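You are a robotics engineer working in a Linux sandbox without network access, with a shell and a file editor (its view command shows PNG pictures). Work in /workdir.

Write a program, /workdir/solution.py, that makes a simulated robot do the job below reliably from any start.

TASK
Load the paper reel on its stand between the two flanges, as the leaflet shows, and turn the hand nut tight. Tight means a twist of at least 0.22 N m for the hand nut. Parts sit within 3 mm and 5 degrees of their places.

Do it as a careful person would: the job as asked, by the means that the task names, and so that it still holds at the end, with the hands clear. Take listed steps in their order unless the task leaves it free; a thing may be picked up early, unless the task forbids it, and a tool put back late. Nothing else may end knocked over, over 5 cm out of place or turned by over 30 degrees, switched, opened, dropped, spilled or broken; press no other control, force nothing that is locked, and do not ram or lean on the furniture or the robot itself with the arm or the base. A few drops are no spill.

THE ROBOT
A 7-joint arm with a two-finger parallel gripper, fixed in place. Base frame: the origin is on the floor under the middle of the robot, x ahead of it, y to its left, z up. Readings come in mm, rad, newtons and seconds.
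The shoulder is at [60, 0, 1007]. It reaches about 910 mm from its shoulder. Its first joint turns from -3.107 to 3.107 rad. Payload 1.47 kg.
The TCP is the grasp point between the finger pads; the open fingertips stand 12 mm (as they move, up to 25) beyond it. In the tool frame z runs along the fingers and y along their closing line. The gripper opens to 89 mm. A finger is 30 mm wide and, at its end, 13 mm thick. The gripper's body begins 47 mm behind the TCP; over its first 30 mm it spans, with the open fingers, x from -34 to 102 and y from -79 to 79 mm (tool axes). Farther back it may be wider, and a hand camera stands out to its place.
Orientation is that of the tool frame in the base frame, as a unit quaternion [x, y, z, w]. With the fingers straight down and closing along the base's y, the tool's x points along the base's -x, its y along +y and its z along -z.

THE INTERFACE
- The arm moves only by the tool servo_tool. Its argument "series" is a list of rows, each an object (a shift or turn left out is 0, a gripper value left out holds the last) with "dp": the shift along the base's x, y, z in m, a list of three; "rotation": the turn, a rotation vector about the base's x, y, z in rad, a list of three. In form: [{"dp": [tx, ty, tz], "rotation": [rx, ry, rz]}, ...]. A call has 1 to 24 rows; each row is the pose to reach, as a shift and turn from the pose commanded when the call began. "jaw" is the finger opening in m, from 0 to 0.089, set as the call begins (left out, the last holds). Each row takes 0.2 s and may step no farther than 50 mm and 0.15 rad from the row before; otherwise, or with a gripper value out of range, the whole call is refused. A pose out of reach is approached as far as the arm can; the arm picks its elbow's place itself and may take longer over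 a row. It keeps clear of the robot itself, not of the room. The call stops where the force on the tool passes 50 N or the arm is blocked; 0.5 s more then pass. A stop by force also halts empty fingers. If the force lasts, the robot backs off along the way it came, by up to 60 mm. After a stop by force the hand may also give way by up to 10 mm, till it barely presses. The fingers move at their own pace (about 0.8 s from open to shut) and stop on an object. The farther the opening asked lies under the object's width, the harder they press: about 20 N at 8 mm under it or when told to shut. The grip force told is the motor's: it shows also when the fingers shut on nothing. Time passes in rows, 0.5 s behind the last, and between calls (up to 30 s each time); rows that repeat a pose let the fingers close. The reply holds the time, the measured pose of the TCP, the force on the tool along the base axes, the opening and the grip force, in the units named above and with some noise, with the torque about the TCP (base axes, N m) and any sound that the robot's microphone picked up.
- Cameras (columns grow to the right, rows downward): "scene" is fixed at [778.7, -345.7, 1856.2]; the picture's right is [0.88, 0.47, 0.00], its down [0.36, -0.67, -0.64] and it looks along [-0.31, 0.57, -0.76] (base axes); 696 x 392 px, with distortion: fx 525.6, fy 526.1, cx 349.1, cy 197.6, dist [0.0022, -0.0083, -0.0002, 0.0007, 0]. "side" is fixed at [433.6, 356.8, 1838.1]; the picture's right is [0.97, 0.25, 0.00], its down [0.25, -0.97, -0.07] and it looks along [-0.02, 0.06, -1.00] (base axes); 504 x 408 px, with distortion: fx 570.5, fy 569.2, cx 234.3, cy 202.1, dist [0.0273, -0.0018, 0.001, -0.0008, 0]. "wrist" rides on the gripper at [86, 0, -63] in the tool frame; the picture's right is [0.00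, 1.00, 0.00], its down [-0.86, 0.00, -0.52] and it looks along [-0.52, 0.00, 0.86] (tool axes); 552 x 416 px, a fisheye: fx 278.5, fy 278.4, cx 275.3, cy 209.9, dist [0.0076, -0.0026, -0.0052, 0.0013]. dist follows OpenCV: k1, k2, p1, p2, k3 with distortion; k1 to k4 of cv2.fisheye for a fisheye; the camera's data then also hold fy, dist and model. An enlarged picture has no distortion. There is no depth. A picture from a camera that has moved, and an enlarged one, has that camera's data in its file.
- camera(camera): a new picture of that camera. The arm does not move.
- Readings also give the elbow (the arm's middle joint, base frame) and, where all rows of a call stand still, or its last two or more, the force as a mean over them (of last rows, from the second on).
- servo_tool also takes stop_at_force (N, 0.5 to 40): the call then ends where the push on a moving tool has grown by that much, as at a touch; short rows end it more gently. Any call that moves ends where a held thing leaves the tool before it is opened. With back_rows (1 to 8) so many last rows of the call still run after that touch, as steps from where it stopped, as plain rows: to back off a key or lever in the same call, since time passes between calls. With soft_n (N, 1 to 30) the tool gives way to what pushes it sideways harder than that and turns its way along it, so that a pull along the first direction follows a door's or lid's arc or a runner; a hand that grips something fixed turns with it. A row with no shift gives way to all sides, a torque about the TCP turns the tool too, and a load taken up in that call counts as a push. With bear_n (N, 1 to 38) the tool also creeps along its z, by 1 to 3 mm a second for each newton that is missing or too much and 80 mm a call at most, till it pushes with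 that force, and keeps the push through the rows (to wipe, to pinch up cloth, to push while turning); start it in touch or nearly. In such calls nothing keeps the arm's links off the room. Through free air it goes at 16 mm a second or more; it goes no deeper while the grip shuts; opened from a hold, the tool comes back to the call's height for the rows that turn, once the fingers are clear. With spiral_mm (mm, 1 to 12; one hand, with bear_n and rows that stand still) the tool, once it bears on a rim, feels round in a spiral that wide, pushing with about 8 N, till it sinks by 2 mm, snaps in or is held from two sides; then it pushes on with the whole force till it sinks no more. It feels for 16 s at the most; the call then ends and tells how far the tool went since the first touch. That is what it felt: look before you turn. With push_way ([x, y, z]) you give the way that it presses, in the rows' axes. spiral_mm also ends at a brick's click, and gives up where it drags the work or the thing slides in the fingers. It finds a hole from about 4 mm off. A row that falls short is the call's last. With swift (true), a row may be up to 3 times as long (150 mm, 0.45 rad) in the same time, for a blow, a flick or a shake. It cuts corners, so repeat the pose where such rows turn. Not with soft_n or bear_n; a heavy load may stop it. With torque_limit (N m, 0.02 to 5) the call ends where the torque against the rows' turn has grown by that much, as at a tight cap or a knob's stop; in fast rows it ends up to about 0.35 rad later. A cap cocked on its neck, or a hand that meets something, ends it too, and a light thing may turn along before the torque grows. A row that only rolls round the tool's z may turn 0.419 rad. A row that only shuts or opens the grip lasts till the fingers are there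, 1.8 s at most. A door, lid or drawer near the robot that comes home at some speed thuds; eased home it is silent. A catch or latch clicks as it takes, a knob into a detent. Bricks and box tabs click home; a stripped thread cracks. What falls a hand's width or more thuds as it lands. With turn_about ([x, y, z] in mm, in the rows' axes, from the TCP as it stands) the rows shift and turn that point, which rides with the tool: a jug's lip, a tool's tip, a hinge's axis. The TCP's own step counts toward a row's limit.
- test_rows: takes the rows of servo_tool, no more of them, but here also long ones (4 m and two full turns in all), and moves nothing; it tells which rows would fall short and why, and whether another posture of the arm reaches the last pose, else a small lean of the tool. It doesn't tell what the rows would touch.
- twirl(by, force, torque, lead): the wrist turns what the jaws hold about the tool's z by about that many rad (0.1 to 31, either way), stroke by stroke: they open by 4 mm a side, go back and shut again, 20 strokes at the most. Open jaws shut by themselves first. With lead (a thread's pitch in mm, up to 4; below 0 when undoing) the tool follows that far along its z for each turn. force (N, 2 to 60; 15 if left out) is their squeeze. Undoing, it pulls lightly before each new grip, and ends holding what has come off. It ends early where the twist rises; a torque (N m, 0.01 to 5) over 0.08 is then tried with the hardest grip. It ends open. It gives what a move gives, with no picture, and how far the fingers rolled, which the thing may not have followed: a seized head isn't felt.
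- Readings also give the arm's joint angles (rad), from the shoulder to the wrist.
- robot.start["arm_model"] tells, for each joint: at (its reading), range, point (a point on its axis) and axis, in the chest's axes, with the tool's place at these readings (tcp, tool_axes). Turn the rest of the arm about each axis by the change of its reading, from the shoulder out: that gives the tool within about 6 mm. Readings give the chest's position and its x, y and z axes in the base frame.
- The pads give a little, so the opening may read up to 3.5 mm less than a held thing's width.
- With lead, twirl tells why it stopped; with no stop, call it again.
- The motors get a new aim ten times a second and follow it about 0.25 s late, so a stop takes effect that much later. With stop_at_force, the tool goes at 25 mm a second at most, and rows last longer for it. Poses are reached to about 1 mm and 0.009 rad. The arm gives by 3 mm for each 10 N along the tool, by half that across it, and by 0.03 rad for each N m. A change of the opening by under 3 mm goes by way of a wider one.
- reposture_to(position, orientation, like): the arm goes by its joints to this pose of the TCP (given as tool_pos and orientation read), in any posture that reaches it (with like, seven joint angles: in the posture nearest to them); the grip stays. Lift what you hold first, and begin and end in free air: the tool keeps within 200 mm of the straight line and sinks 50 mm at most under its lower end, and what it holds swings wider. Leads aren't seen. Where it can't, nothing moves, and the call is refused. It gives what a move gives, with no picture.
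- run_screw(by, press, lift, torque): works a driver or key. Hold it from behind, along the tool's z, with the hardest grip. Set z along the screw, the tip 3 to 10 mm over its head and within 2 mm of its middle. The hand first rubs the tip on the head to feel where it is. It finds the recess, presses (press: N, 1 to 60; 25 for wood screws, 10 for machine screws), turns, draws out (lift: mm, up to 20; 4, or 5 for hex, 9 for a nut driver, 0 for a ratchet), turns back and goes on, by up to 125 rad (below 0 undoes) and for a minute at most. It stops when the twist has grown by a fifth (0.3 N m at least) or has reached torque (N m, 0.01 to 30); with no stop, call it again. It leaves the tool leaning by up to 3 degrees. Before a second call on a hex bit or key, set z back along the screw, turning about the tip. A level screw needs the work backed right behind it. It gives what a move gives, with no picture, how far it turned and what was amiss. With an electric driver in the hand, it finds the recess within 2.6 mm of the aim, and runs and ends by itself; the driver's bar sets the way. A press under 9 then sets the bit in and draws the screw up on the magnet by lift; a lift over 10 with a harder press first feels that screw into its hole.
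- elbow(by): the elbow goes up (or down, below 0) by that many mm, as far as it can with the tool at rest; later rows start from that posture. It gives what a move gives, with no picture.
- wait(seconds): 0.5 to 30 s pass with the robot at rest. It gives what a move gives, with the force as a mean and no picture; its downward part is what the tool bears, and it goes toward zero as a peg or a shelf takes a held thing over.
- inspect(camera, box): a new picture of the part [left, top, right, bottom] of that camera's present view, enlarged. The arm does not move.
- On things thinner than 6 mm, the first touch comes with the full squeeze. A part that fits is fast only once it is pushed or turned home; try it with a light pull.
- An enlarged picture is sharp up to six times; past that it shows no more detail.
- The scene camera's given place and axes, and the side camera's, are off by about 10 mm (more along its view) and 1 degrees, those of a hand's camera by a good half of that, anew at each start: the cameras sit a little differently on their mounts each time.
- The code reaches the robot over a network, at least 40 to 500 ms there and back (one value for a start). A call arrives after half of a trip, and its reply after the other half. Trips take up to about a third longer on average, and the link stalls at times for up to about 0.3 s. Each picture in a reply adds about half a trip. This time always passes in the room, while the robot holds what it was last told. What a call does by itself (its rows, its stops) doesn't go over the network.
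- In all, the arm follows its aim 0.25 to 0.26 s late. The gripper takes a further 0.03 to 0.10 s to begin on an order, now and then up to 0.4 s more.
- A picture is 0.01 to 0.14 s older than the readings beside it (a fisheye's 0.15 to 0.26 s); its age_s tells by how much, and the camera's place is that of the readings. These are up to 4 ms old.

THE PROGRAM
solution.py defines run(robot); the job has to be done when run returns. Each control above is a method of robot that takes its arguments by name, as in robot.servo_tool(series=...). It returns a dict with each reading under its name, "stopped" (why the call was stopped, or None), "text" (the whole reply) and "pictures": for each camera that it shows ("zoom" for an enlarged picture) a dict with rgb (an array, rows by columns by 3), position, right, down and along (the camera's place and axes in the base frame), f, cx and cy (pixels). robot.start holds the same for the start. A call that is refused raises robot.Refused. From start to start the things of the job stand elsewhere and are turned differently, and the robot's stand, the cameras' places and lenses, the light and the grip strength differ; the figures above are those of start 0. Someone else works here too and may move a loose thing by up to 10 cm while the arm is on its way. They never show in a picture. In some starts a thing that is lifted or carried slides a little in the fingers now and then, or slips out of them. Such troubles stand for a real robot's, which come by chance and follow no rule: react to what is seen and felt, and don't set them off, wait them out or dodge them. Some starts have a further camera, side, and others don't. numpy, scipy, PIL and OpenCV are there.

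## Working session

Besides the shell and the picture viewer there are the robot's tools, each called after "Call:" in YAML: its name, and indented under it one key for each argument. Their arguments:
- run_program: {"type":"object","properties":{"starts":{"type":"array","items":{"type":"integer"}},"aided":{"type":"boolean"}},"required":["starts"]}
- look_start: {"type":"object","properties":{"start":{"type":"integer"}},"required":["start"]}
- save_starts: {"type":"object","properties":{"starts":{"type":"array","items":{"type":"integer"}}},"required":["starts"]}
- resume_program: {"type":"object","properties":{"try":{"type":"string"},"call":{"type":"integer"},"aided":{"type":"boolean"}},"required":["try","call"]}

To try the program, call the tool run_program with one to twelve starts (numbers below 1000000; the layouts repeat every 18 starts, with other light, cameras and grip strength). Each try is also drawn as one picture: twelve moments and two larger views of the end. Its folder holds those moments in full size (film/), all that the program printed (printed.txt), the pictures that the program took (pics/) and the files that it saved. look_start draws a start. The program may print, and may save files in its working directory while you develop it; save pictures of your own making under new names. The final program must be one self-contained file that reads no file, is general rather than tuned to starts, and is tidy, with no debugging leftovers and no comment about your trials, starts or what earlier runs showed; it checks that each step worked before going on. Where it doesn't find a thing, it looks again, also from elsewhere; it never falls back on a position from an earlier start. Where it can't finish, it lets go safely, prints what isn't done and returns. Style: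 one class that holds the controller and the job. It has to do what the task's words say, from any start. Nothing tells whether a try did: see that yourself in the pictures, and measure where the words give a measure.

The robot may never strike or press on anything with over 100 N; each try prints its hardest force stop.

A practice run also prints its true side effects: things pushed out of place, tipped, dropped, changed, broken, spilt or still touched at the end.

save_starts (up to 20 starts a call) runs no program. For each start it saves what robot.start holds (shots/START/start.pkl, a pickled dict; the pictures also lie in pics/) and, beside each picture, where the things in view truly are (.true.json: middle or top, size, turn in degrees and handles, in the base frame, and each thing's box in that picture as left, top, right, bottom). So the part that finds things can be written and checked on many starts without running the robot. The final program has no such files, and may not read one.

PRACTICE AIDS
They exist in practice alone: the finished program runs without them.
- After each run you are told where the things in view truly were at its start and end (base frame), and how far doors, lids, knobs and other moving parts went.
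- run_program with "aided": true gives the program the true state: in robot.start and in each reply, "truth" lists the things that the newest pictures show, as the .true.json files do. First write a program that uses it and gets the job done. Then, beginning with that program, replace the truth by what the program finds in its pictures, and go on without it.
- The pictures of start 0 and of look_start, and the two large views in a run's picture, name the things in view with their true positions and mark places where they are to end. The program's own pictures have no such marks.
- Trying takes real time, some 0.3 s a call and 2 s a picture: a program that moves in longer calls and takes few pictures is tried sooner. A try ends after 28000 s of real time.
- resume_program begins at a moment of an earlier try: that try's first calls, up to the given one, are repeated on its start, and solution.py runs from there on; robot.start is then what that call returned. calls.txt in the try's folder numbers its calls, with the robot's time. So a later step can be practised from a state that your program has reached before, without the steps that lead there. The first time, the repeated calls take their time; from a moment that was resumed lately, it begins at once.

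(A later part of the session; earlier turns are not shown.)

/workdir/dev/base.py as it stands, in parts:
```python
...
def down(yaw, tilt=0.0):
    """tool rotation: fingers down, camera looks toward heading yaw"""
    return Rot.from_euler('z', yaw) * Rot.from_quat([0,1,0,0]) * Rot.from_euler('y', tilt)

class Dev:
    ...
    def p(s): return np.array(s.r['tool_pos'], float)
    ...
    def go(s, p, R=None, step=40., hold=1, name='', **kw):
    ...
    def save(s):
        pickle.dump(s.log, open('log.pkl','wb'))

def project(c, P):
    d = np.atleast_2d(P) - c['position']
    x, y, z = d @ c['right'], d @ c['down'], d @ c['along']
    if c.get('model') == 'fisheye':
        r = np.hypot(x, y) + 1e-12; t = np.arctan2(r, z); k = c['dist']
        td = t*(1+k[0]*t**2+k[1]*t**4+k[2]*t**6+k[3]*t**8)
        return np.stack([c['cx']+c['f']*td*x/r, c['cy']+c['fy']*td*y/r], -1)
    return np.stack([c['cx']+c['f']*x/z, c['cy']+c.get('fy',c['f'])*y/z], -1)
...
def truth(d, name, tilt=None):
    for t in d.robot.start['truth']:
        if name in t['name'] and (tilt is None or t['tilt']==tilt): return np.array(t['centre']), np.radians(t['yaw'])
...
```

View /tmp/m1.png

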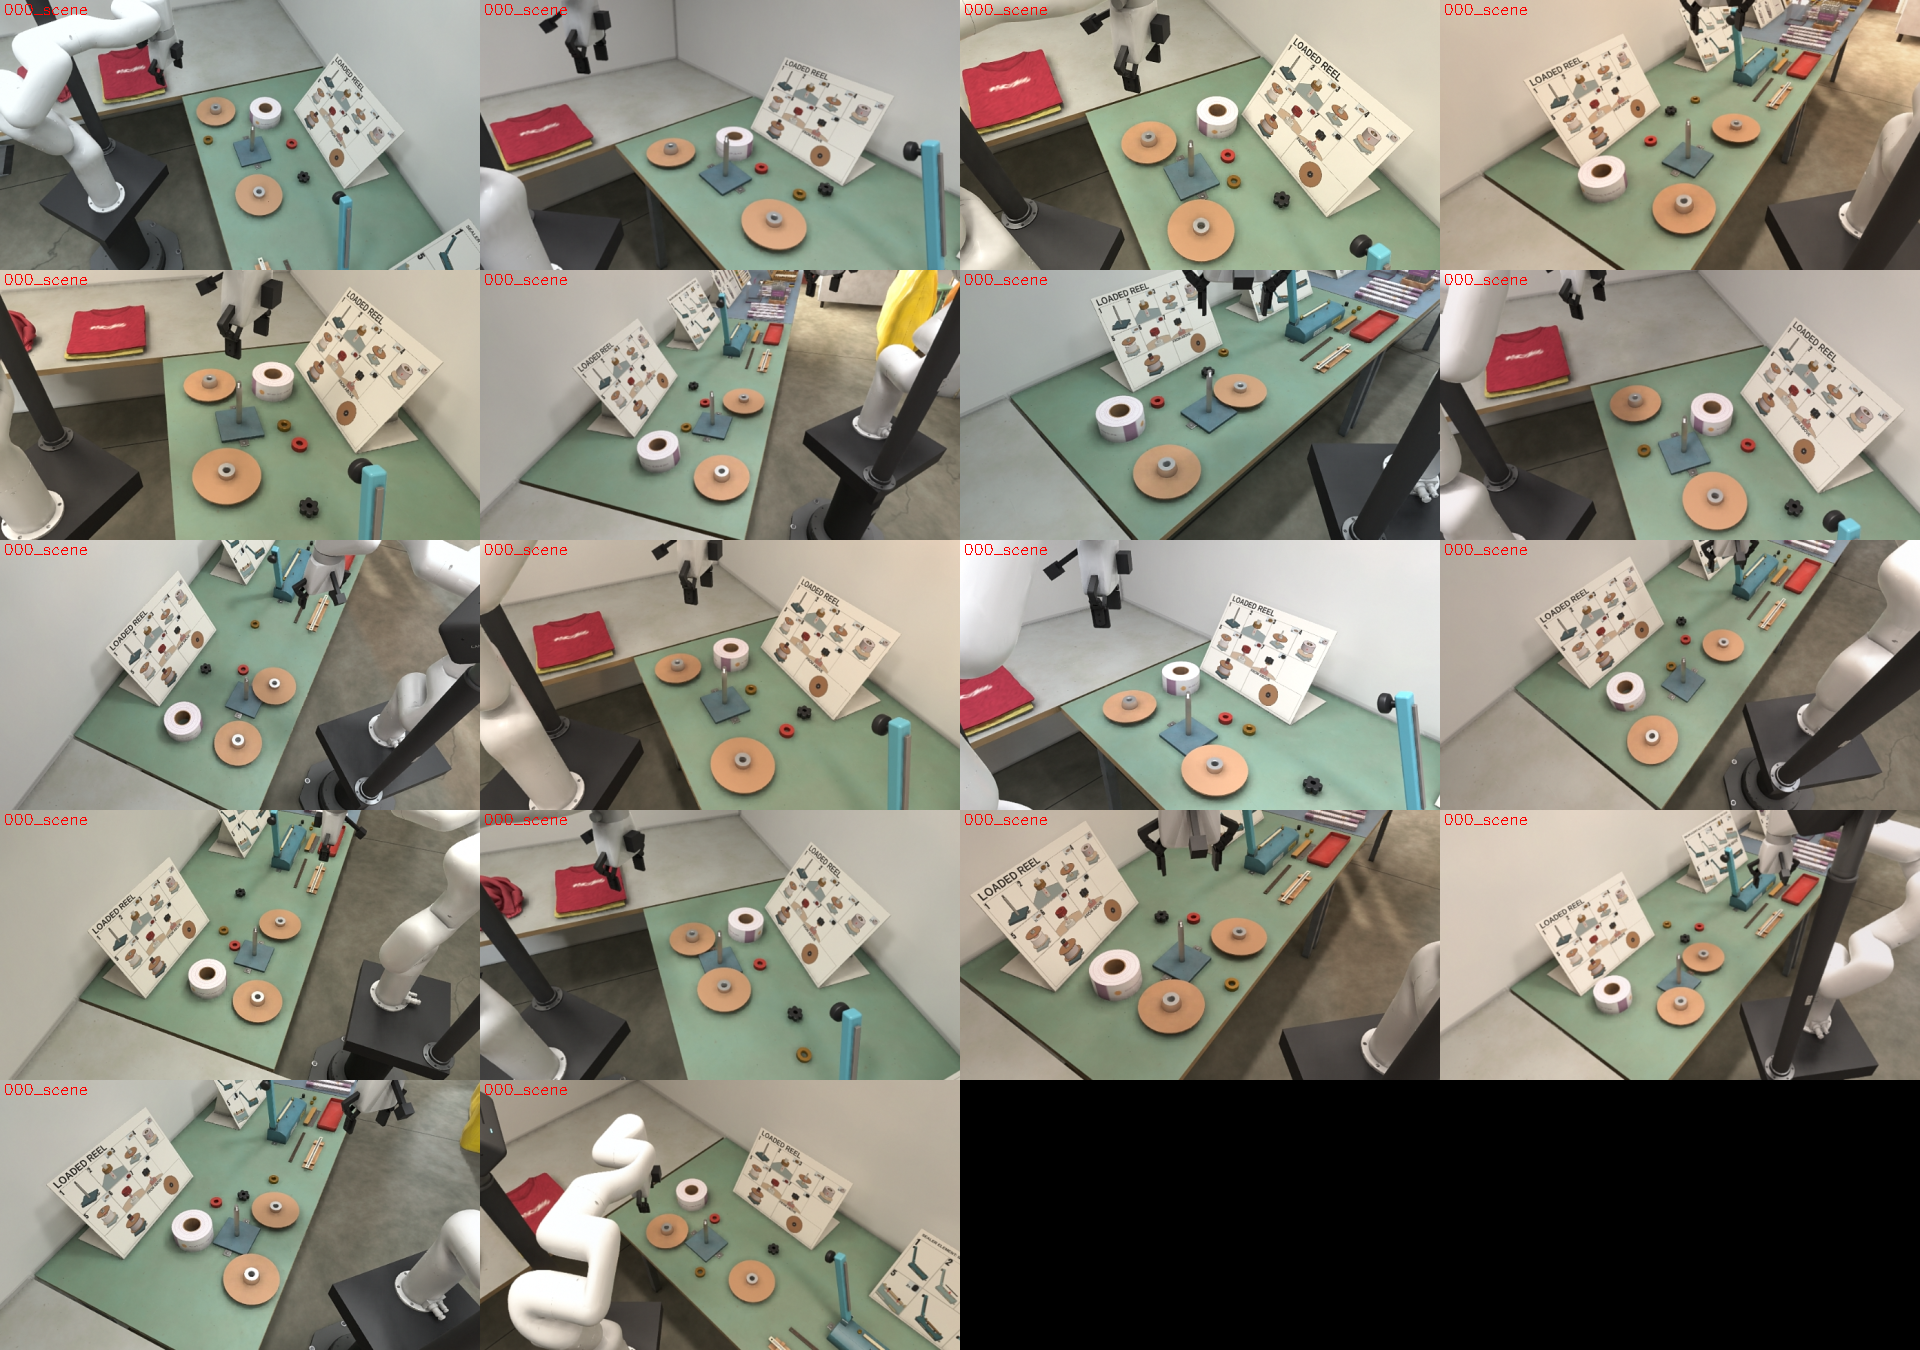

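View /tmp/m2.png

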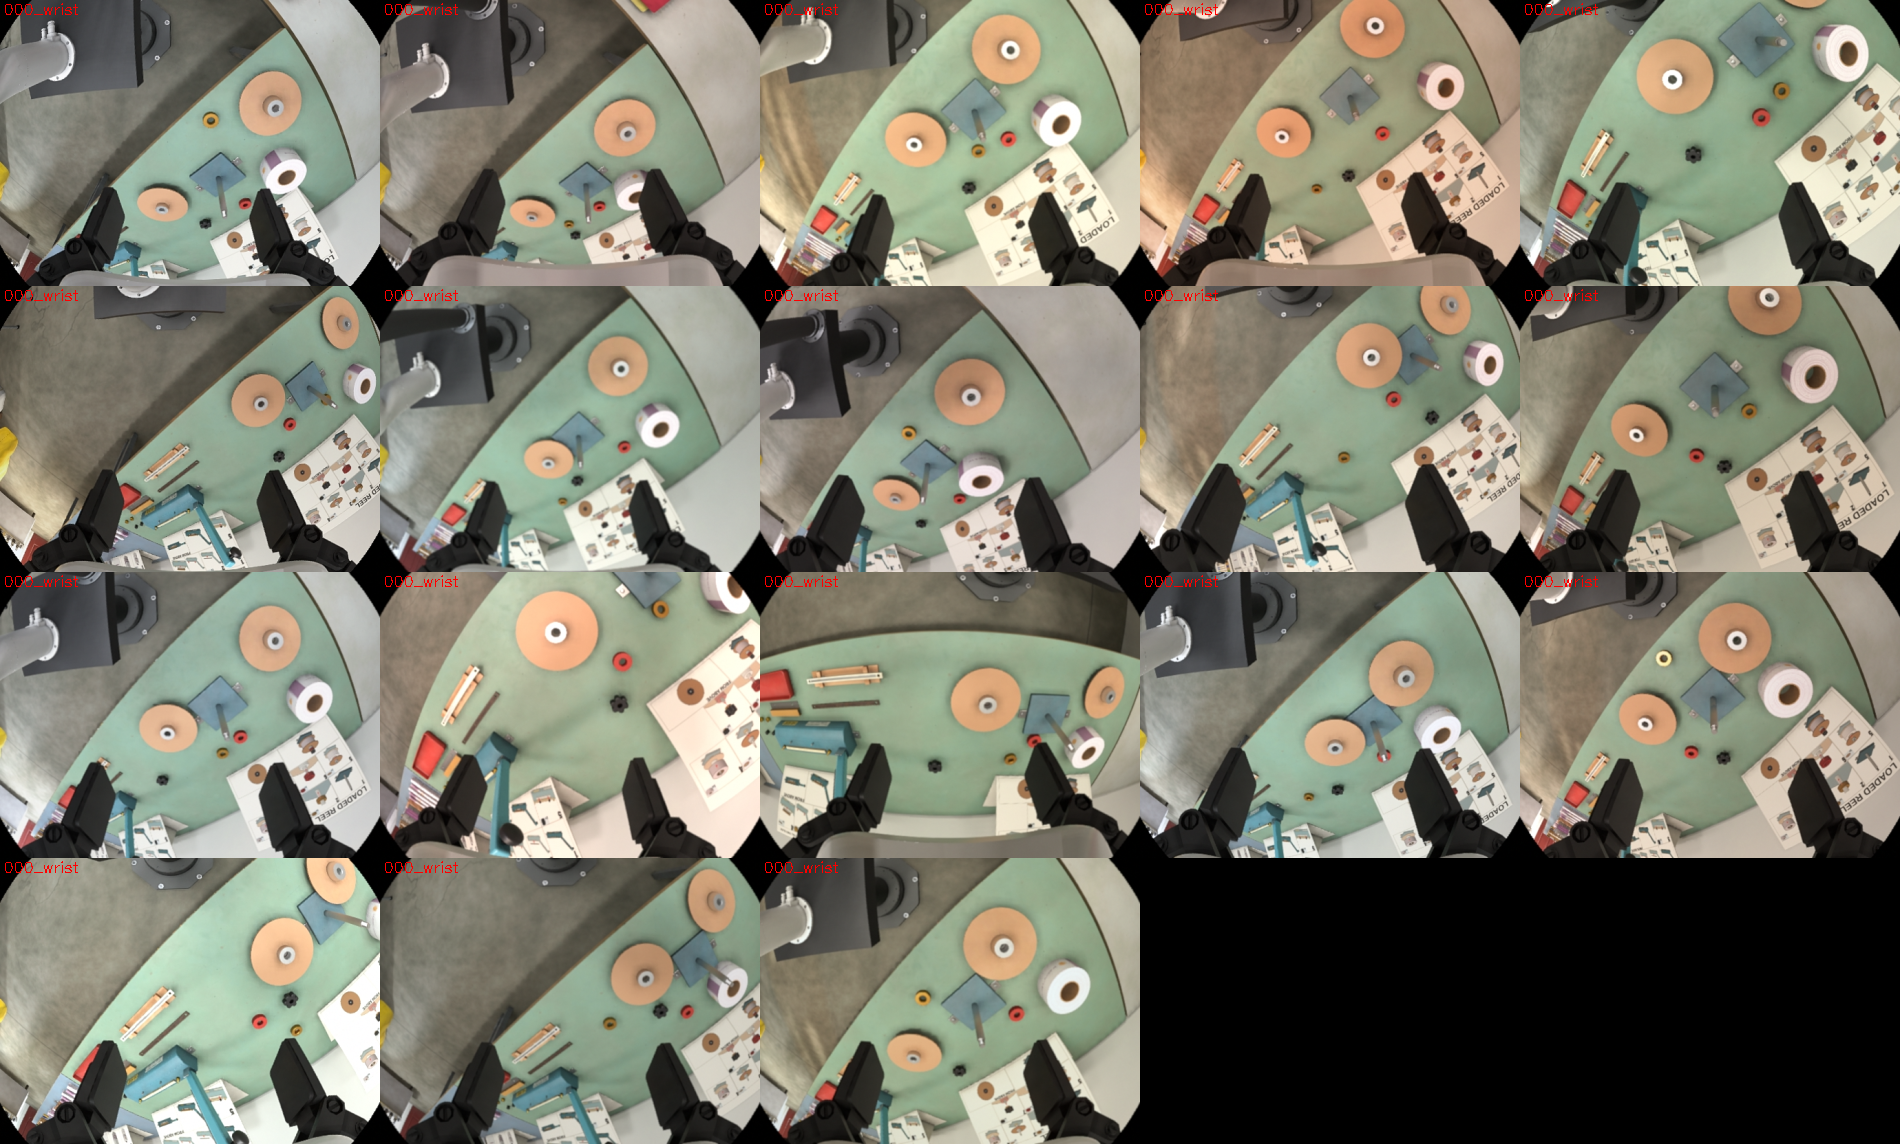

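```bash
cd /workdir; cat > dev/c1.py <<'E'
import numpy as np, cv2, pickle, json, sys
sys.path.insert(0,'dev')
from base import project
CELL=3.0
xs=np.arange(-400,1000,CELL); ys=np.arange(-950,1000,CELL)
X,Y=np.meshgrid(xs,ys)
D=np.hypot(X-60,Y); REG=(D>250)&(D<950)
def tint(rgb):
    l=np.log(rgb.astype(np.float32)+8); return np.stack([l[...,0]-l[...,1],l[...,2]-l[...,1],l.mean(-1)],-1)
def chart(c,z):
    P=np.stack([X,Y,0*X+z],-1).reshape(-1,3); u=project(c,P).astype(np.float32).reshape(X.shape+(2,))
    h,w=c['rgb'].shape[:2]
    ok=(u[...,0]>0)&(u[...,0]<w-1)&(u[...,1]>0)&(u[...,1]<h-1)&(((P-c['position'])@c['along']).reshape(X.shape)>0)
    im=cv2.remap(cv2.GaussianBlur(c['rgb'],(0,0),0.7),u[...,0],u[...,1],cv2.INTER_LINEAR)
    t=tint(im); g=-(t[...,0]+t[...,1])/2
    sel=ok&REG&(g>0.08)&(g<0.3)&(t[...,2]>4)&(abs(t[...,0]-t[...,1])<0.4)
    m=np.median(t[sel],0)
    for _ in range(3):
        sel=ok&REG&(np.abs(t-m)<[.05,.05,.5]).all(-1); m=np.median(t[sel],0)
    return im,t-m,ok,m
if __name__=='__main__':
  out=[]
  for i in range(38):
    s=pickle.load(open(f'shots/{i}/start.pkl','rb'))
    tr=json.load(open(f'shots/{i}/pics/000_scene.true.json'))['things']
    F=np.array([x['centre'][:2] for x in tr if 'flange' in x['name']])
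    for n,c in s['pictures'].items():
        im,t,ok,m=chart(c,762)
        like=lambda mu,sd: np.exp(-.5*(((t-mu)/sd)**2).sum(-1)**2/2).astype(np.float32)*ok
        tan=like([.39,-.11,.1],[.17,.13,.45]); bench=like([0,0,-.1],[.09,.09,.7])
        def ann(img,r0,r1):
            n=int(r1/CELL)+1; d=np.hypot(*np.mgrid[-n:n+1,-n:n+1])*CELL; k=((d>=r0)&(d<=r1)).astype(np.float32)
            return cv2.filter2D(img,-1,k/k.sum(),borderType=cv2.BORDER_CONSTANT)
        sc=(ann(tan,35,76)-ann(tan,90,105))*np.minimum(1,2.5*ann(bench,90,110))*REG
        res=[]
        for k in range(3):
            j=np.unravel_index(sc.argmax(),sc.shape); p=np.array([X[j],Y[j]]); res.append((round(float(sc[j]),2),int(np.linalg.norm(F-p,axis=1).min())))
            sc[np.hypot(X-p[0],Y-p[1])<130]=0
        print(i,n,m.round(2),res)
E
python3 dev/c1.py
```

```text
0 scene [-0.2  -0.11  4.96] [(1.0, 20), (0.99, 20), (0.17, 301)]
0 wrist [-0.17 -0.1   5.11] [(1.0, 8), (1.0, 9), (0.33, 342)]
0 side [-0.18 -0.08  5.02] [(1.0, 5), (1.0, 2), (0.15, 417)]
1 scene [-0.17 -0.13  4.99] [(1.0, 15), (0.96, 18), (0.24, 329)]
1 wrist [-0.11 -0.15  5.06] [(1.0, 15), (0.99, 25), (0.31, 308)]
1 side [-0.05 -0.15  5.03] [(1.0, 10), (1.0, 13), (0.18, 235)]
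2 scene [-0.13 -0.2   5.07] [(1.0, 14), (1.0, 19), (0.16, 350)]
2 wrist [-0.12 -0.2   5.16] [(1.0, 14), (1.0, 12), (0.26, 362)]
2 side [-0.1  -0.19  5.04] [(1.0, 4), (1.0, 1), (0.15, 313)]
3 scene [-0.07 -0.21  5.04] [(1.0, 23), (0.99, 33), (0.25, 325)]
3 wrist [ 0.   -0.23  5.03] [(1.0, 9), (0.98, 5), (0.21, 347)]
3 side [-0.05 -0.17  5.47] [(0.29, 8), (0.1, 306), (0.06, 396)]
4 scene [-0.12 -0.22  4.95] [(1.0, 7), (0.98, 8), (0.21, 366)]
4 wrist [-0.15 -0.2   5.04] [(1.0, 4), (0.21, 380), (0.17, 341)]
4 side [-0.11 -0.18  5.03] [(1.0, 14), (0.66, 17), (0.17, 329)]
5 scene [-0.14 -0.13  5.03] [(0.99, 42), (0.97, 66), (0.23, 371)]
5 wrist [-0.15 -0.13  5.02] [(1.0, 3), (0.99, 3), (0.19, 369)]
5 side [-0.04 -0.18  5.03] [(1.0, 18), (1.0, 18), (0.17, 396)]
6 scene [-0.2  -0.12  5.01] [(1.0, 24), (0.98, 39), (0.27, 343)]
6 wrist [-0.17 -0.14  5.11] [(1.0, 14), (1.0, 15), (0.27, 303)]
6 side [-0.17 -0.12  4.99] [(1.0, 15), (1.0, 13), (0.16, 271)]
7 scene [-0.13 -0.16  4.95] [(1.0, 18), (0.98, 19), (0.19, 243)]
7 wrist [-0.11 -0.13  5.03] [(1.0, 10), (0.96, 27), (0.32, 313)]
7 side [-0.14 -0.15  4.9 ] [(1.0, 4), (0.9, 6), (0.2, 314)]
8 scene [-0.16 -0.13  5.  ] [(1.0, 10), (1.0, 18), (0.19, 456)]
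8 wrist [-0.12 -0.17  5.  ] [(1.0, 10), (0.92, 6), (0.25, 391)]
8 side [-0.12 -0.18  4.9 ] [(1.0, 9), (0.47, 10), (0.18, 409)]
9 scene [-0.11 -0.21  4.96] [(1.0, 14), (0.96, 21), (0.25, 406)]
9 wrist [-0.1 -0.2  4.9] [(1.0, 1), (0.75, 10), (0.25, 365)]
9 side [-0.14 -0.15  4.95] [(1.0, 9), (0.97, 14), (0.12, 247)]
10 scene [-0.17 -0.11  5.15] [(1.0, 32), (0.97, 44), (0.24, 306)]
10 wrist [-0.16 -0.11  5.13] [(1.0, 2), (1.0, 5), (0.29, 348)]
10 side [-0.13 -0.13  4.87] [(1.0, 7), (0.6, 6), (0.16, 365)]
11 scene [-0.1  -0.17  5.  ] [(1.0, 12), (1.0, 18), (0.18, 310)]
11 wrist [-0.07 -0.17  5.14] [(0.99, 5), (0.19, 344), (0.15, 267)]
11 side [-0.06 -0.19  4.77] [(1.0, 10), (0.95, 15), (0.18, 300)]
12 scene [-0.15 -0.18  5.  ] [(1.0, 22), (1.0, 36), (0.2, 392)]
12 wrist [-0.13 -0.19  5.05] [(1.0, 7), (0.98, 6), (0.18, 345)]
12 side [-0.12 -0.18  5.08] [(1.0, 2), (1.0, 3), (0.15, 437)]
13 scene [-0.15 -0.17  4.94] [(1.0, 6), (0.98, 4), (0.21, 298)]
13 wrist [-0.16 -0.13  5.07] [(1.0, 6), (1.0, 14), (0.23, 318)]
13 side [-0.15 -0.15  5.05] [(1.0, 11), (1.0, 13), (0.15, 377)]
14 scene [-0.1  -0.19  4.93] [(1.0, 9), (1.0, 12), (0.24, 370)]
14 wrist [-0.09 -0.17  4.99] [(1.0, 7), (1.0, 8), (0.24, 395)]
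14 side [-0.12 -0.16  4.76] [(1.0, 12), (1.0, 13), (0.17, 385)]
15 scene [-0.1  -0.17  5.05] [(1.0, 14), (0.99, 9), (0.23, 271)]
15 wrist [-0.16 -0.14  5.26] [(1.0, 8), (0.74, 6), (0.27, 324)]
15 side [-0.12 -0.19  4.9 ] [(1.0, 6), (1.0, 5), (0.17, 333)]
16 scene [-0.16 -0.14  5.01] [(1.0, 5), (1.0, 8), (0.22, 369)]
16 wrist [-0.15 -0.15  4.99] [(1.0, 9), (0.99, 13), (0.27, 427)]
16 side [-0.14 -0.16  4.89] [(0.99, 5), (0.99, 8), (0.19, 337)]
17 scene [-0.11 -0.22  4.88] [(1.0, 20), (1.0, 25), (0.18, 307)]
17 wrist [-0.13 -0.19  5.06] [(1.0, 8), (0.99, 2), (0.29, 301)]
17 side [-0.05 -0.26  4.8 ] [(1.0, 11), (0.82, 10), (0.18, 275)]
18 scene [-0.17 -0.14  4.91] [(1.0, 10), (1.0, 16), (0.18, 366)]
18 wrist [-0.19 -0.13  5.03] [(1.0, 3), (0.99, 15), (0.26, 343)]
18 side [-0.17 -0.12  5.  ] [(1.0, 3), (1.0, 4), (0.2, 305)]
19 scene [-0.18 -0.12  5.02] [(1.0, 16), (0.99, 18), (0.21, 345)]
19 wrist [-0.18 -0.12  5.2 ] [(1.0, 4), (0.81, 11), (0.28, 300)]
19 side [-0.18 -0.13  4.8 ] [(1.0, 8), (0.67, 4), (0.18, 269)]
20 scene [-0.16 -0.16  5.03] [(1.0, 16), (1.0, 23), (0.19, 347)]
20 wrist [-0.11 -0.13  5.1 ] [(1.0, 7), (0.84, 15), (0.2, 321)]
20 side [-0.03 -0.2   5.  ] [(1.0, 10), (0.53, 5), (0.16, 336)]
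21 scene [-0.14 -0.16  5.07] [(1.0, 22), (0.96, 32), (0.25, 395)]
21 wrist [-0.12 -0.16  5.12] [(0.99, 6), (0.98, 9), (0.29, 337)]
21 side [-0.12 -0.16  5.01] [(1.0, 11), (1.0, 11), (0.22, 294)]
22 scene [-0.17 -0.17  5.06] [(1.0, 18), (1.0, 13), (0.2, 341)]
22 wrist [-0.12 -0.19  5.21] [(1.0, 3), (0.4, 7), (0.25, 407)]
22 side [-0.13 -0.2   5.05] [(1.0, 15), (1.0, 16), (0.17, 371)]
23 scene [-0.13 -0.15  5.09] [(1.0, 8), (0.99, 24), (0.24, 365)]
23 wrist [-0.14 -0.17  5.08] [(1.0, 12), (1.0, 14), (0.34, 416)]
23 side [-0.1  -0.18  4.93] [(1.0, 24), (1.0, 24), (0.19, 392)]
24 scene [-0.13 -0.16  5.07] [(1.0, 17), (0.96, 17), (0.18, 426)]
24 wrist [-0.09 -0.19  4.92] [(1.0, 15), (0.9, 17), (0.28, 318)]
24 side [-0.1  -0.17  4.97] [(1.0, 9), (1.0, 12), (0.13, 283)]
25 scene [-0.2  -0.1   4.97] [(1.0, 11), (1.0, 8), (0.19, 329)]
25 wrist [-0.19 -0.09  5.13] [(1.0, 6), (1.0, 15), (0.27, 308)]
25 side [-0.15 -0.09  5.  ] [(1.0, 11), (1.0, 19), (0.16, 366)]
26 scene [-0.2  -0.17  4.87] [(1.0, 14), (0.56, 25), (0.21, 412)]
26 wrist [-0.17 -0.16  4.91] [(1.0, 1), (1.0, 3), (0.22, 385)]
26 side [-0.18 -0.15  4.9 ] [(1.0, 5), (1.0, 2), (0.18, 404)]
27 scene [-0.14 -0.16  5.07] [(1.0, 17), (0.98, 43), (0.27, 380)]
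27 wrist [-0.09 -0.18  4.99] [(1.0, 7), (0.3, 3), (0.23, 356)]
27 side [-0.1  -0.17  5.07] [(1.0, 20), (1.0, 27), (0.11, 411)]
28 scene [-0.14 -0.18  4.82] [(1.0, 13), (1.0, 13), (0.26, 318)]
28 wrist [-0.18 -0.16  4.9 ] [(1.0, 3), (0.56, 9), (0.21, 329)]
28 side [-0.11 -0.19  4.88] [(1.0, 4), (0.43, 12), (0.14, 364)]
29 scene [-0.17 -0.13  4.82] [(1.0, 7), (1.0, 5), (0.2, 341)]
29 wrist [-0.14 -0.11  5.05] [(1.0, 5), (1.0, 5), (0.28, 325)]
29 side [-0.14 -0.14  4.78] [(1.0, 5), (0.99, 3), (0.19, 274)]
30 scene [-0.13 -0.15  5.04] [(1.0, 15), (1.0, 7), (0.2, 366)]
30 wrist [-0.15 -0.12  5.09] [(1.0, 1), (1.0, 6), (0.2, 346)]
30 side [-0.21 -0.12  4.94] [(0.85, 5), (0.5, 20), (0.21, 329)]
31 scene [-0.09 -0.17  4.93] [(1.0, 14), (0.99, 13), (0.28, 332)]
31 wrist [-0.08 -0.17  5.24] [(0.95, 17), (0.39, 7), (0.22, 357)]
31 side [-0.13 -0.14  5.12] [(1.0, 2), (1.0, 4), (0.17, 386)]
32 scene [-0.15 -0.18  4.85] [(1.0, 18), (0.98, 13), (0.24, 379)]
32 wrist [-0.17 -0.15  5.06] [(1.0, 9), (0.9, 13), (0.28, 404)]
32 side [-0.15 -0.15  5.09] [(1.0, 3), (1.0, 8), (0.2, 319)]
33 scene [-0.17 -0.16  5.02] [(0.98, 32), (0.95, 27), (0.25, 367)]
33 wrist [-0.13 -0.18  5.07] [(1.0, 4), (0.45, 11), (0.17, 281)]
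33 side [-0.12 -0.14  5.17] [(1.0, 19), (0.88, 16), (0.15, 359)]
34 scene [-0.12 -0.17  5.03] [(1.0, 14), (0.99, 8), (0.2, 358)]
34 wrist [-0.12 -0.16  5.11] [(1.0, 4), (0.79, 4), (0.31, 407)]
34 side [-0.15 -0.11  4.99] [(1.0, 1), (1.0, 4), (0.2, 345)]
35 scene [-0.15 -0.15  4.89] [(1.0, 6), (1.0, 9), (0.21, 259)]
35 wrist [-0.14 -0.15  4.88] [(1.0, 8), (0.57, 7), (0.29, 314)]
35 side [-0.15 -0.15  4.85] [(1.0, 7), (0.46, 10), (0.17, 308)]
36 scene [-0.11 -0.15  4.9 ] [(1.0, 4), (1.0, 7), (0.23, 289)]
36 wrist [-0.12 -0.13  4.94] [(1.0, 3), (1.0, 12), (0.19, 315)]
36 side [-0.18 -0.13  4.9 ] [(1.0, 3), (1.0, 5), (0.18, 300)]
37 scene [-0.15 -0.17  4.94] [(1.0, 13), (1.0, 6), (0.19, 284)]
37 wrist [-0.14 -0.17  4.97] [(1.0, 6), (0.7, 6), (0.25, 327)]
37 side [-0.15 -0.15  4.96] [(1.0, 7), (1.0, 6), (0.18, 242)]
```

```bash
cd /workdir; cat > dev/c2.py <<'E'
from c1 import *
def ann(img,r0,r1):
    n=int(r1/CELL)+1; d=np.hypot(*np.mgrid[-n:n+1,-n:n+1])*CELL; k=((d>=r0)&(d<=r1)).astype(np.float32)
    return cv2.filter2D(img,-1,k/k.sum(),borderType=cv2.BORDER_CONSTANT)
for i in range(38):
    s=pickle.load(open(f'shots/{i}/start.pkl','rb'))
    tr=json.load(open(f'shots/{i}/pics/000_scene.true.json'))['things']
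    F=np.array([x['centre'][:2] for x in tr if 'flange' in x['name']])
    o=[]
    for n in ('wrist','side'):
        c=s['pictures'].get(n)
        if c is None: continue
        im,t,ok,m=chart(c,752)
        like=lambda mu,sd: np.exp(-.5*(((t-mu)/sd)**2).sum(-1)**2/2).astype(np.float32)*ok
        blue=like([0,.25,-.25],[.13,.13,.4]); bench=like([0,0,-.1],[.09,.09,.7])
        sc=(ann(blue,15,58)-ann(blue,90,105))*np.minimum(1,2.5*ann(bench,90,110))*REG
        j=np.unravel_index(sc.argmax(),sc.shape); p=np.array([X[j],Y[j]]); v=sc[j]
        d=np.hypot(X-p[0],Y-p[1]); col=np.median(t[(d<55)&ok],0)
        sc[d<130]=0
        o.append(f'{n} {p} {v:.2f} {sc.max():.2f} {col.round(2)} mid {np.linalg.norm(F.mean(0)-p):.0f}')
    print(i,*o)
E
cd /workdir; PYTHONPATH=dev python3 dev/c2.py
```

```text
Traceback (most recent call last):
  File "/workdir/dev/c2.py", line 1, in <module>
    from c1 import *
  File "/workdir/dev/c1.py", line 1, in <module>
    import numpy as np, cv2, pickle, json, sys
ModuleNotFoundError: No module named 'cv2'
```

```bash
cd /workdir; echo $PYTHONPATH; python3 dev/c2.py
```

```text
0 wrist [422. 415.] 0.89 0.07 [-0.05  0.18 -0.18] mid 63 side [419. 421.] 0.88 0.05 [-0.    0.16 -0.07] mid 62
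1 wrist [395. 421.] 0.89 0.10 [-0.05  0.19 -0.19] mid 46 side [416. 433.] 0.88 0.03 [-0.01  0.17 -0.13] mid 62
2 wrist [284. 430.] 0.87 0.10 [-0.03  0.18 -0.16] mid 67 side [281. 418.] 0.81 0.04 [ 0.01  0.15 -0.08] mid 56
3 wrist [380. 391.] 0.86 0.06 [-0.02  0.18 -0.16] mid 85 side [383. 382.] 0.77 0.47 [ 0.    0.15 -0.06] mid 78
4 wrist [272. 487.] 0.87 0.17 [-0.01  0.18 -0.21] mid 54 side [293. 490.] 0.86 0.08 [ 0.01  0.16 -0.13] mid 72
5 wrist [353. 484.] 0.90 0.32 [-0.05  0.19 -0.24] mid 95 side [368. 496.] 0.87 0.02 [-0.02  0.17 -0.12] mid 114
6 wrist [281. 490.] 0.88 0.09 [-0.04  0.18 -0.15] mid 70 side [266. 505.] 0.82 0.03 [-0.02  0.18 -0.1 ] mid 56
7 wrist [317. 445.] 0.89 0.19 [-0.05  0.19 -0.11] mid 44 side [317. 457.] 0.88 0.14 [-0.01  0.18 -0.05] mid 44
8 wrist [338. 430.] 0.75 0.22 [-0.02  0.19 -0.29] mid 65 side [350. 427.] 0.79 0.42 [-0.01  0.19 -0.24] mid 76
9 wrist [344. 427.] 0.89 0.05 [-0.01  0.19 -0.17] mid 68 side [365. 418.] 0.88 0.20 [-0.01  0.18 -0.15] mid 77
10 wrist [272. 490.] 0.89 0.18 [-0.04  0.18 -0.11] mid 52 side [278. 499.] 0.88 0.07 [-0.01  0.19 -0.08] mid 60
11 wrist [302. 415.] 0.53 0.24 [-0.02  0.18 -0.24] mid 57 side [272. 427.] 0.91 0.36 [-0.01  0.19 -0.18] mid 40
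12 wrist [536.  -2.] 0.89 0.36 [-0.05  0.19 -0.17] mid 53 side [551.   1.] 0.86 0.07 [-0.01  0.18 -0.08] mid 67
13 wrist [293. 532.] 0.79 0.13 [-0.04  0.18 -0.17] mid 31 side [311. 544.] 0.72 0.14 [ 0.02  0.15 -0.07] mid 51
14 wrist [413. 421.] 0.88 0.03 [-0.03  0.19 -0.14] mid 76 side [434. 424.] 0.92 0.06 [-0.02  0.2  -0.17] mid 91
15 wrist [284. 418.] 0.76 0.35 [-0.04  0.18 -0.16] mid 49 side [296. 415.] 0.75 0.03 [-0.01  0.19 -0.11] mid 49
16 wrist [419. 427.] 0.89 0.28 [-0.05  0.19 -0.24] mid 96 side [422. 415.] 0.90 0.60 [-0.01  0.2  -0.19] mid 89
17 wrist [305. 457.] 0.88 0.16 [-0.04  0.19 -0.1 ] mid 62 side [329. 460.] 0.87 0.38 [ 0.    0.19 -0.07] mid 64
18 wrist [422. 424.] 0.87 0.03 [-0.04  0.18 -0.11] mid 67 side [422. 418.] 0.76 0.13 [0.01 0.16 0.  ] mid 64
19 wrist [410. 418.] 0.87 0.03 [-0.05  0.18 -0.14] mid 46 side [416. 418.] 0.87 0.40 [-0.01  0.19 -0.08] mid 48
20 wrist [284. 421.] 0.87 0.15 [-0.01  0.18 -0.14] mid 60 side [281. 412.] 0.87 0.07 [ 0.01  0.17 -0.1 ] mid 52
21 wrist [374. 379.] 0.89 0.17 [-0.05  0.18 -0.16] mid 71 side [395. 388.] 0.88 0.04 [-0.02  0.17 -0.11] mid 90
22 wrist [278. 490.] 0.87 0.25 [-0.03  0.18 -0.17] mid 60 side [278. 475.] 0.87 0.05 [-0.01  0.17 -0.1 ] mid 51
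23 wrist [353. 496.] 0.89 0.21 [-0.05  0.19 -0.13] mid 100 side [344. 466.] 0.87 0.18 [-0.02  0.18 -0.09] mid 82
24 wrist [281. 493.] 0.86 0.09 [-0.03  0.18 -0.22] mid 70 side [278. 505.] 0.85 0.09 [ 0.01  0.17 -0.12] mid 68
25 wrist [317. 457.] 0.86 0.05 [-0.04  0.18 -0.12] mid 44 side [305. 469.] 0.75 0.12 [ 0.01  0.16 -0.01] mid 36
26 wrist [350. 430.] 0.71 0.34 [-0.03  0.19 -0.24] mid 77 side [356. 430.] 0.79 0.35 [-0.01  0.18 -0.2 ] mid 82
27 wrist [347. 424.] 0.87 0.10 [-0.01  0.18 -0.18] mid 67 side [347. 442.] 0.86 0.15 [ 0.01  0.16 -0.17] mid 82
28 wrist [275. 487.] 0.89 0.17 [-0.01  0.19 -0.17] mid 55 side [284. 490.] 0.88 0.08 [ 0.01  0.18 -0.12] mid 64
29 wrist [272. 421.] 0.89 0.18 [-0.04  0.18 -0.13] mid 35 side [275. 418.] 0.88 0.16 [ 0.    0.19 -0.07] mid 35
30 wrist [542.   1.] 0.90 0.13 [-0.05  0.19 -0.13] mid 58 side [548.  -8.] 0.74 0.39 [ 0.    0.18 -0.08] mid 66
31 wrist [302. 550.] 0.70 0.40 [-0.03  0.18 -0.15] mid 51 side [314. 538.] 0.78 0.41 [ 0.    0.17 -0.1 ] mid 49
32 wrist [425. 418.] 0.90 0.03 [-0.04  0.19 -0.14] mid 80 side [419. 427.] 0.89 0.42 [-0.01  0.19 -0.09] mid 84
33 wrist [290. 424.] 0.73 0.14 [-0.    0.17 -0.17] mid 56 side [305. 412.] 0.68 0.15 [ 0.01  0.15 -0.1 ] mid 50
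34 wrist [416. 412.] 0.89 0.33 [-0.05  0.19 -0.17] mid 82 side [419. 424.] 0.82 0.07 [ 0.01  0.16 -0.03] mid 94
35 wrist [314. 451.] 0.90 0.21 [-0.02  0.19 -0.18] mid 55 side [314. 448.] 0.91 0.40 [-0.01  0.19 -0.15] mid 52
36 wrist [416. 409.] 0.91 0.27 [-0.04  0.19 -0.26] mid 55 side [419. 421.] 0.91 0.06 [-0.01  0.18 -0.17] mid 63
37 wrist [419. 415.] 0.87 0.13 [-0.03  0.19 -0.21] mid 47 side [422. 427.] 0.85 0.08 [ 0.01  0.16 -0.07] mid 59
```

```bash
cd /workdir; cat > solution.py <<'E'
import sys; sys.path.insert(0,'/workdir/dev')
from c1 import *
from base import *
import io, contextlib
def ann(img,r0,r1):
    n=int(r1/CELL)+1; d=np.hypot(*np.mgrid[-n:n+1,-n:n+1])*CELL; k=((d>=r0)&(d<=r1)).astype(np.float32)
    return cv2.filter2D(img,-1,k/k.sum(),borderType=cv2.BORDER_CONSTANT)
def plate(c):
    im,t,ok,m=chart(c,752)
    like=lambda mu,sd: np.exp(-.5*(((t-mu)/sd)**2).sum(-1)**2/2).astype(np.float32)*ok
    blue=like([-.03,.19,-.17],[.1,.1,.4]); bench=like([0,0,-.1],[.09,.09,.7])
    sc=(ann(blue,15,70)-ann(blue,90,105))*np.minimum(1,2.5*ann(bench,90,110))*REG
    j=np.unravel_index(sc.argmax(),sc.shape); return np.array([X[j],Y[j],752])
def run(robot):
    d=Dev(robot); T=[]
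    F=[truth(d,'flange',t)[0] for t in (0,180)]
    S=(F[0]+F[1])/2; h=np.arctan2(S[1],S[0]-60); S=S+50*np.array([np.cos(h),np.sin(h),0])
    def aim(P,rel,tilt,dist,name):
        R=down(h-np.pi+rel,tilt); cam=P-dist*R.apply([-.52,0,.856])
        with contextlib.redirect_stdout(io.StringIO()): d.go(cam-R.apply([86,0,-63]),R,name='go'+name)
        if 'out of reach' in d.r['text'] or d.r['stopped']: print(name,d.r['text'][:300])
        r=robot.camera(camera='wrist'); d.log.append((name,r)); return r['pictures']['wrist']
    def zoom(c,P,rad,name):
        u=project(c,P)[0]; k=c['f']*rad/np.linalg.norm(P-c['position'])
        try: r=robot.inspect(camera='wrist',box=[int(max(0,u[0]-k)),int(max(0,u[1]-k)),int(min(552,u[0]+k)),int(min(416,u[1]+k))]); d.log.append((name,r))
        except robot.Refused as e: print(name,e)
    with contextlib.redirect_stdout(io.StringIO()): d.go(d.p,down(np.clip(h-np.pi,-1.5,1.5)))
    c=aim(S,0,.54,420,'A'); S=plate(c); h=np.arctan2(S[1],S[0]-60)
    for k in (0,1): zoom(c,F[k],105,f'A_f{k}')
    for n,rel,tilt in (('B',1.0,.2),('C',-1.0,.85)):
        c=aim(S,rel,tilt,340,n)
        for k in (0,1): zoom(c,F[k],105,f'{n}_f{k}')
    c=aim(S,0,.54,290,'D'); zoom(c,S,105,'D_plate'); zoom(c,S+[0,0,145],26,'D_tip')
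    for k in (0,1): zoom(c,F[k],105,f'D_f{k}')
    print(S,d.r['joint angles']); d.save()
E
```

```text
(no output)
```

Call:
run_program:
  starts: [108,109,110,111,112,113,114,115,116]
  aided: true

```text
start 108: the program ran to its end; ended at 15 s after 19 calls; force stops 0; side effects: none; picture: runs/012_start108/film.png
truly, at the start (base frame, mm): bronze bush middle [243.0, 387.0, 747.0], turned -139.0 degrees; hardboard flange middle [194.0, 532.0, 761.0], turned -41.0 degrees; paper reel middle [387.0, 609.0, 770.0], turned 121.0 degrees; hardboard flange middle [533.0, 251.0, 761.0], turned -55.0 degrees; brake collar middle [543.0, 526.0, 748.0], turned 60.0 degrees; hand nut middle [643.0, 397.0, 752.0], turned 133.0 degrees
truly, at the end (base frame, mm): bronze bush middle [243.0, 387.0, 747.0], turned -139.0 degrees; hardboard flange middle [194.0, 532.0, 761.0], turned -41.0 degrees; paper reel middle [387.0, 609.0, 770.0], turned 121.0 degrees; hardboard flange middle [533.0, 251.0, 761.0], turned -55.0 degrees; brake collar middle [543.0, 526.0, 748.0], turned 60.0 degrees; hand nut middle [643.0, 397.0, 752.0], turned 133.0 degrees; leaflet middle [698.0, 637.0, 873.0], turned -42.0 degrees
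[422. 427. 752.] [1.559, -0.098, -0.705, 2.423, -0.176, 0.26, 0.126]

start 109: the program ran to its end; ended at 17 s after 19 calls; force stops 0; side effects: none; picture: runs/012_start109/film.png
truly, at the start (base frame, mm): bronze bush middle [644.0, 368.0, 747.0], turned 53.0 degrees; hardboard flange middle [225.0, 514.0, 761.0], turned -42.0 degrees; paper reel middle [436.0, 579.0, 770.0], turned 47.0 degrees; hardboard flange middle [563.0, 236.0, 761.0], turned -60.0 degrees; brake collar middle [533.0, 475.0, 748.0], turned 36.0 degrees; hand nut middle [721.0, 394.0, 752.0], turned -55.0 degrees
truly, at the end (base frame, mm): bronze bush middle [644.0, 368.0, 747.0], turned 53.0 degrees; hardboard flange middle [225.0, 514.0, 761.0], turned -42.0 degrees; paper reel middle [436.0, 579.0, 770.0], turned 47.0 degrees; hardboard flange middle [563.0, 236.0, 761.0], turned -60.0 degrees; brake collar middle [533.0, 475.0, 748.0], turned 36.0 degrees; hand nut middle [721.0, 394.0, 752.0], turned -55.0 degrees; leaflet middle [704.0, 646.0, 873.0], turned -47.0 degrees
[416. 424. 752.] [1.452, -0.113, -0.595, 2.449, -0.18, 0.248, 0.131]

start 110: the program ran to its end; ended at 17 s after 19 calls; force stops 0; side effects: none; picture: runs/012_start110/film.png
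truly, at the start (base frame, mm): bronze bush middle [398.0, 439.0, 747.0], turned 24.0 degrees; hardboard flange middle [122.0, 491.0, 761.0], turned -84.0 degrees; paper reel middle [289.0, 644.0, 770.0], turned -45.0 degrees; hardboard flange middle [358.0, 268.0, 761.0], turned -33.0 degrees; brake collar middle [359.0, 520.0, 748.0], turned 16.0 degrees; hand nut middle [533.0, 419.0, 752.0], turned 33.0 degrees
truly, at the end (base frame, mm): bronze bush middle [398.0, 439.0, 747.0], turned 24.0 degrees; hardboard flange middle [122.0, 491.0, 761.0], turned -84.0 degrees; paper reel middle [289.0, 644.0, 770.0], turned -45.0 degrees; hardboard flange middle [358.0, 268.0, 761.0], turned -33.0 degrees; brake collar middle [359.0, 520.0, 748.0], turned 16.0 degrees; hand nut middle [533.0, 419.0, 752.0], turned 33.0 degrees; leaflet middle [572.0, 626.0, 873.0], turned -45.0 degrees
[287. 424. 752.] [1.251, -0.349, -0.197, 2.684, -0.201, 0.264, 0.154]

start 111: the program ran to its end; ended at 15 s after 19 calls; force stops 0; side effects: none; picture: runs/012_start111/film.png
truly, at the start (base frame, mm): bronze bush middle [724.0, 281.0, 747.0], turned -81.0 degrees; hardboard flange middle [192.0, 439.0, 761.0], turned -44.0 degrees; paper reel middle [330.0, 643.0, 770.0], turned -26.0 degrees; hardboard flange middle [489.0, 193.0, 761.0], turned -80.0 degrees; brake collar middle [497.0, 489.0, 748.0], turned 48.0 degrees; hand nut middle [657.0, 392.0, 752.0], turned -35.0 degrees
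truly, at the end (base frame, mm): bronze bush middle [724.0, 281.0, 747.0], turned -81.0 degrees; hardboard flange middle [192.0, 439.0, 761.0], turned -44.0 degrees; paper reel middle [330.0, 643.0, 770.0], turned -26.0 degrees; hardboard flange middle [489.0, 193.0, 761.0], turned -80.0 degrees; brake collar middle [497.0, 489.0, 748.0], turned 48.0 degrees; hand nut middle [657.0, 392.0, 752.0], turned -35.0 degrees; leaflet middle [631.0, 637.0, 873.0], turned -44.0 degrees
[389. 394. 752.] [1.147, -0.241, -0.297, 2.587, -0.204, 0.251, 0.145]

start 112: the program ran to its end; ended at 18 s after 19 calls; force stops 0; side effects: none; picture: runs/012_start112/film.png
truly, at the start (base frame, mm): bronze bush middle [390.0, 554.0, 747.0], turned -41.0 degrees; hardboard flange middle [111.0, 578.0, 761.0], turned 39.0 degrees; paper reel middle [275.0, 687.0, 770.0], turned -55.0 degrees; hardboard flange middle [360.0, 316.0, 761.0], turned -20.0 degrees; brake collar middle [458.0, 512.0, 748.0], turned 179.0 degrees; hand nut middle [561.0, 348.0, 752.0], turned 119.0 degrees
truly, at the end (base frame, mm): bronze bush middle [390.0, 554.0, 747.0], turned -41.0 degrees; hardboard flange middle [111.0, 578.0, 761.0], turned 39.0 degrees; paper reel middle [275.0, 687.0, 770.0], turned -55.0 degrees; hardboard flange middle [360.0, 316.0, 761.0], turned -20.0 degrees; brake collar middle [458.0, 512.0, 748.0], turned 179.0 degrees; hand nut middle [561.0, 348.0, 752.0], turned 119.0 degrees; leaflet middle [498.0, 780.0, 873.0], turned -41.0 degrees
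[281. 493. 752.] [1.627, -0.157, -0.499, 2.498, -0.237, 0.244, 0.178]

start 113: the program ran to its end; ended at 23 s after 19 calls; force stops 0; side effects: none; picture: runs/012_start113/film.png
truly, at the start (base frame, mm): bronze bush middle [385.0, 582.0, 747.0], turned -113.0 degrees; hardboard flange middle [125.0, 580.0, 761.0], turned -43.0 degrees; paper reel middle [302.0, 710.0, 770.0], turned -65.0 degrees; hardboard flange middle [401.0, 325.0, 761.0], turned -50.0 degrees; brake collar middle [481.0, 456.0, 748.0], turned -84.0 degrees; hand nut middle [611.0, 448.0, 752.0], turned -44.0 degrees
truly, at the end (base frame, mm): bronze bush middle [385.0, 582.0, 747.0], turned -113.0 degrees; hardboard flange middle [125.0, 580.0, 761.0], turned -43.0 degrees; paper reel middle [302.0, 710.0, 770.0], turned -65.0 degrees; hardboard flange middle [401.0, 325.0, 761.0], turned -50.0 degrees; brake collar middle [481.0, 456.0, 748.0], turned -84.0 degrees; hand nut middle [611.0, 448.0, 752.0], turned -44.0 degrees; leaflet middle [649.0, 685.0, 873.0], turned -43.0 degrees
[353. 490. 752.] [1.574, -0.045, -0.548, 2.388, -0.077, 0.251, 0.059]

start 114: the program ran to its end; ended at 18 s after 19 calls; force stops 0; side effects: none; picture: runs/012_start114/film.png
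truly, at the start (base frame, mm): bronze bush middle [608.0, 434.0, 747.0], turned -47.0 degrees; hardboard flange middle [57.0, 595.0, 761.0], turned -46.0 degrees; paper reel middle [227.0, 736.0, 770.0], turned -72.0 degrees; hardboard flange middle [366.0, 394.0, 761.0], turned -60.0 degrees; brake collar middle [324.0, 647.0, 748.0], turned 73.0 degrees; hand nut middle [474.0, 492.0, 752.0], turned 156.0 degrees
truly, at the end (base frame, mm): bronze bush middle [608.0, 434.0, 747.0], turned -47.0 degrees; hardboard flange middle [57.0, 595.0, 761.0], turned -46.0 degrees; paper reel middle [227.0, 736.0, 770.0], turned -72.0 degrees; hardboard flange middle [366.0, 394.0, 761.0], turned -60.0 degrees; brake collar middle [324.0, 647.0, 748.0], turned 73.0 degrees; hand nut middle [474.0, 492.0, 752.0], turned 156.0 degrees; leaflet middle [593.0, 650.0, 873.0], turned -45.0 degrees
[272. 493. 752.] [1.403, -0.157, -0.25, 2.512, -0.113, 0.241, 0.082]

start 115: the program ran to its end; ended at 16 s after 19 calls; force stops 0; side effects: none; picture: runs/012_start115/film.png
truly, at the start (base frame, mm): bronze bush middle [208.0, 412.0, 747.0], turned -56.0 degrees; hardboard flange middle [95.0, 566.0, 761.0], turned -48.0 degrees; paper reel middle [339.0, 611.0, 770.0], turned 145.0 degrees; hardboard flange middle [452.0, 340.0, 761.0], turned -81.0 degrees; brake collar middle [477.0, 557.0, 748.0], turned -176.0 degrees; hand nut middle [642.0, 406.0, 752.0], turned 130.0 degrees; new element middle [608.0, 7.0, 756.0], turned -45.0 degrees
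truly, at the end (base frame, mm): bronze bush middle [208.0, 412.0, 747.0], turned -56.0 degrees; hardboard flange middle [95.0, 566.0, 761.0], turned -48.0 degrees; paper reel middle [339.0, 611.0, 770.0], turned 145.0 degrees; hardboard flange middle [452.0, 340.0, 761.0], turned -81.0 degrees; brake collar middle [477.0, 557.0, 748.0], turned -176.0 degrees; hand nut middle [642.0, 406.0, 752.0], turned 130.0 degrees; leaflet middle [605.0, 696.0, 873.0], turned -43.0 degrees
[317. 451. 752.] [1.229, -0.208, -0.19, 2.56, -0.115, 0.244, 0.084]

start 116: the program ran to its end; ended at 23 s after 19 calls; force stops 0; side effects: none; picture: runs/012_start116/film.png
truly, at the start (base frame, mm): bronze bush middle [683.0, 255.0, 747.0], turned -96.0 degrees; hardboard flange middle [194.0, 509.0, 761.0], turned 72.0 degrees; paper reel middle [330.0, 664.0, 770.0], turned -39.0 degrees; hardboard flange middle [360.0, 304.0, 761.0], turned -36.0 degrees; brake collar middle [478.0, 385.0, 748.0], turned 66.0 degrees; hand nut middle [530.0, 522.0, 752.0], turned 112.0 degrees
truly, at the end (base frame, mm): bronze bush middle [683.0, 255.0, 747.0], turned -96.0 degrees; hardboard flange middle [194.0, 509.0, 761.0], turned 72.0 degrees; paper reel middle [330.0, 664.0, 770.0], turned -39.0 degrees; hardboard flange middle [360.0, 304.0, 761.0], turned -36.0 degrees; brake collar middle [478.0, 385.0, 748.0], turned 66.0 degrees; hand nut middle [530.0, 522.0, 752.0], turned 112.0 degrees; leaflet middle [645.0, 639.0, 873.0], turned -48.0 degrees
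[356. 430. 752.] [1.223, -0.201, -0.274, 2.55, -0.192, 0.25, 0.148]
```

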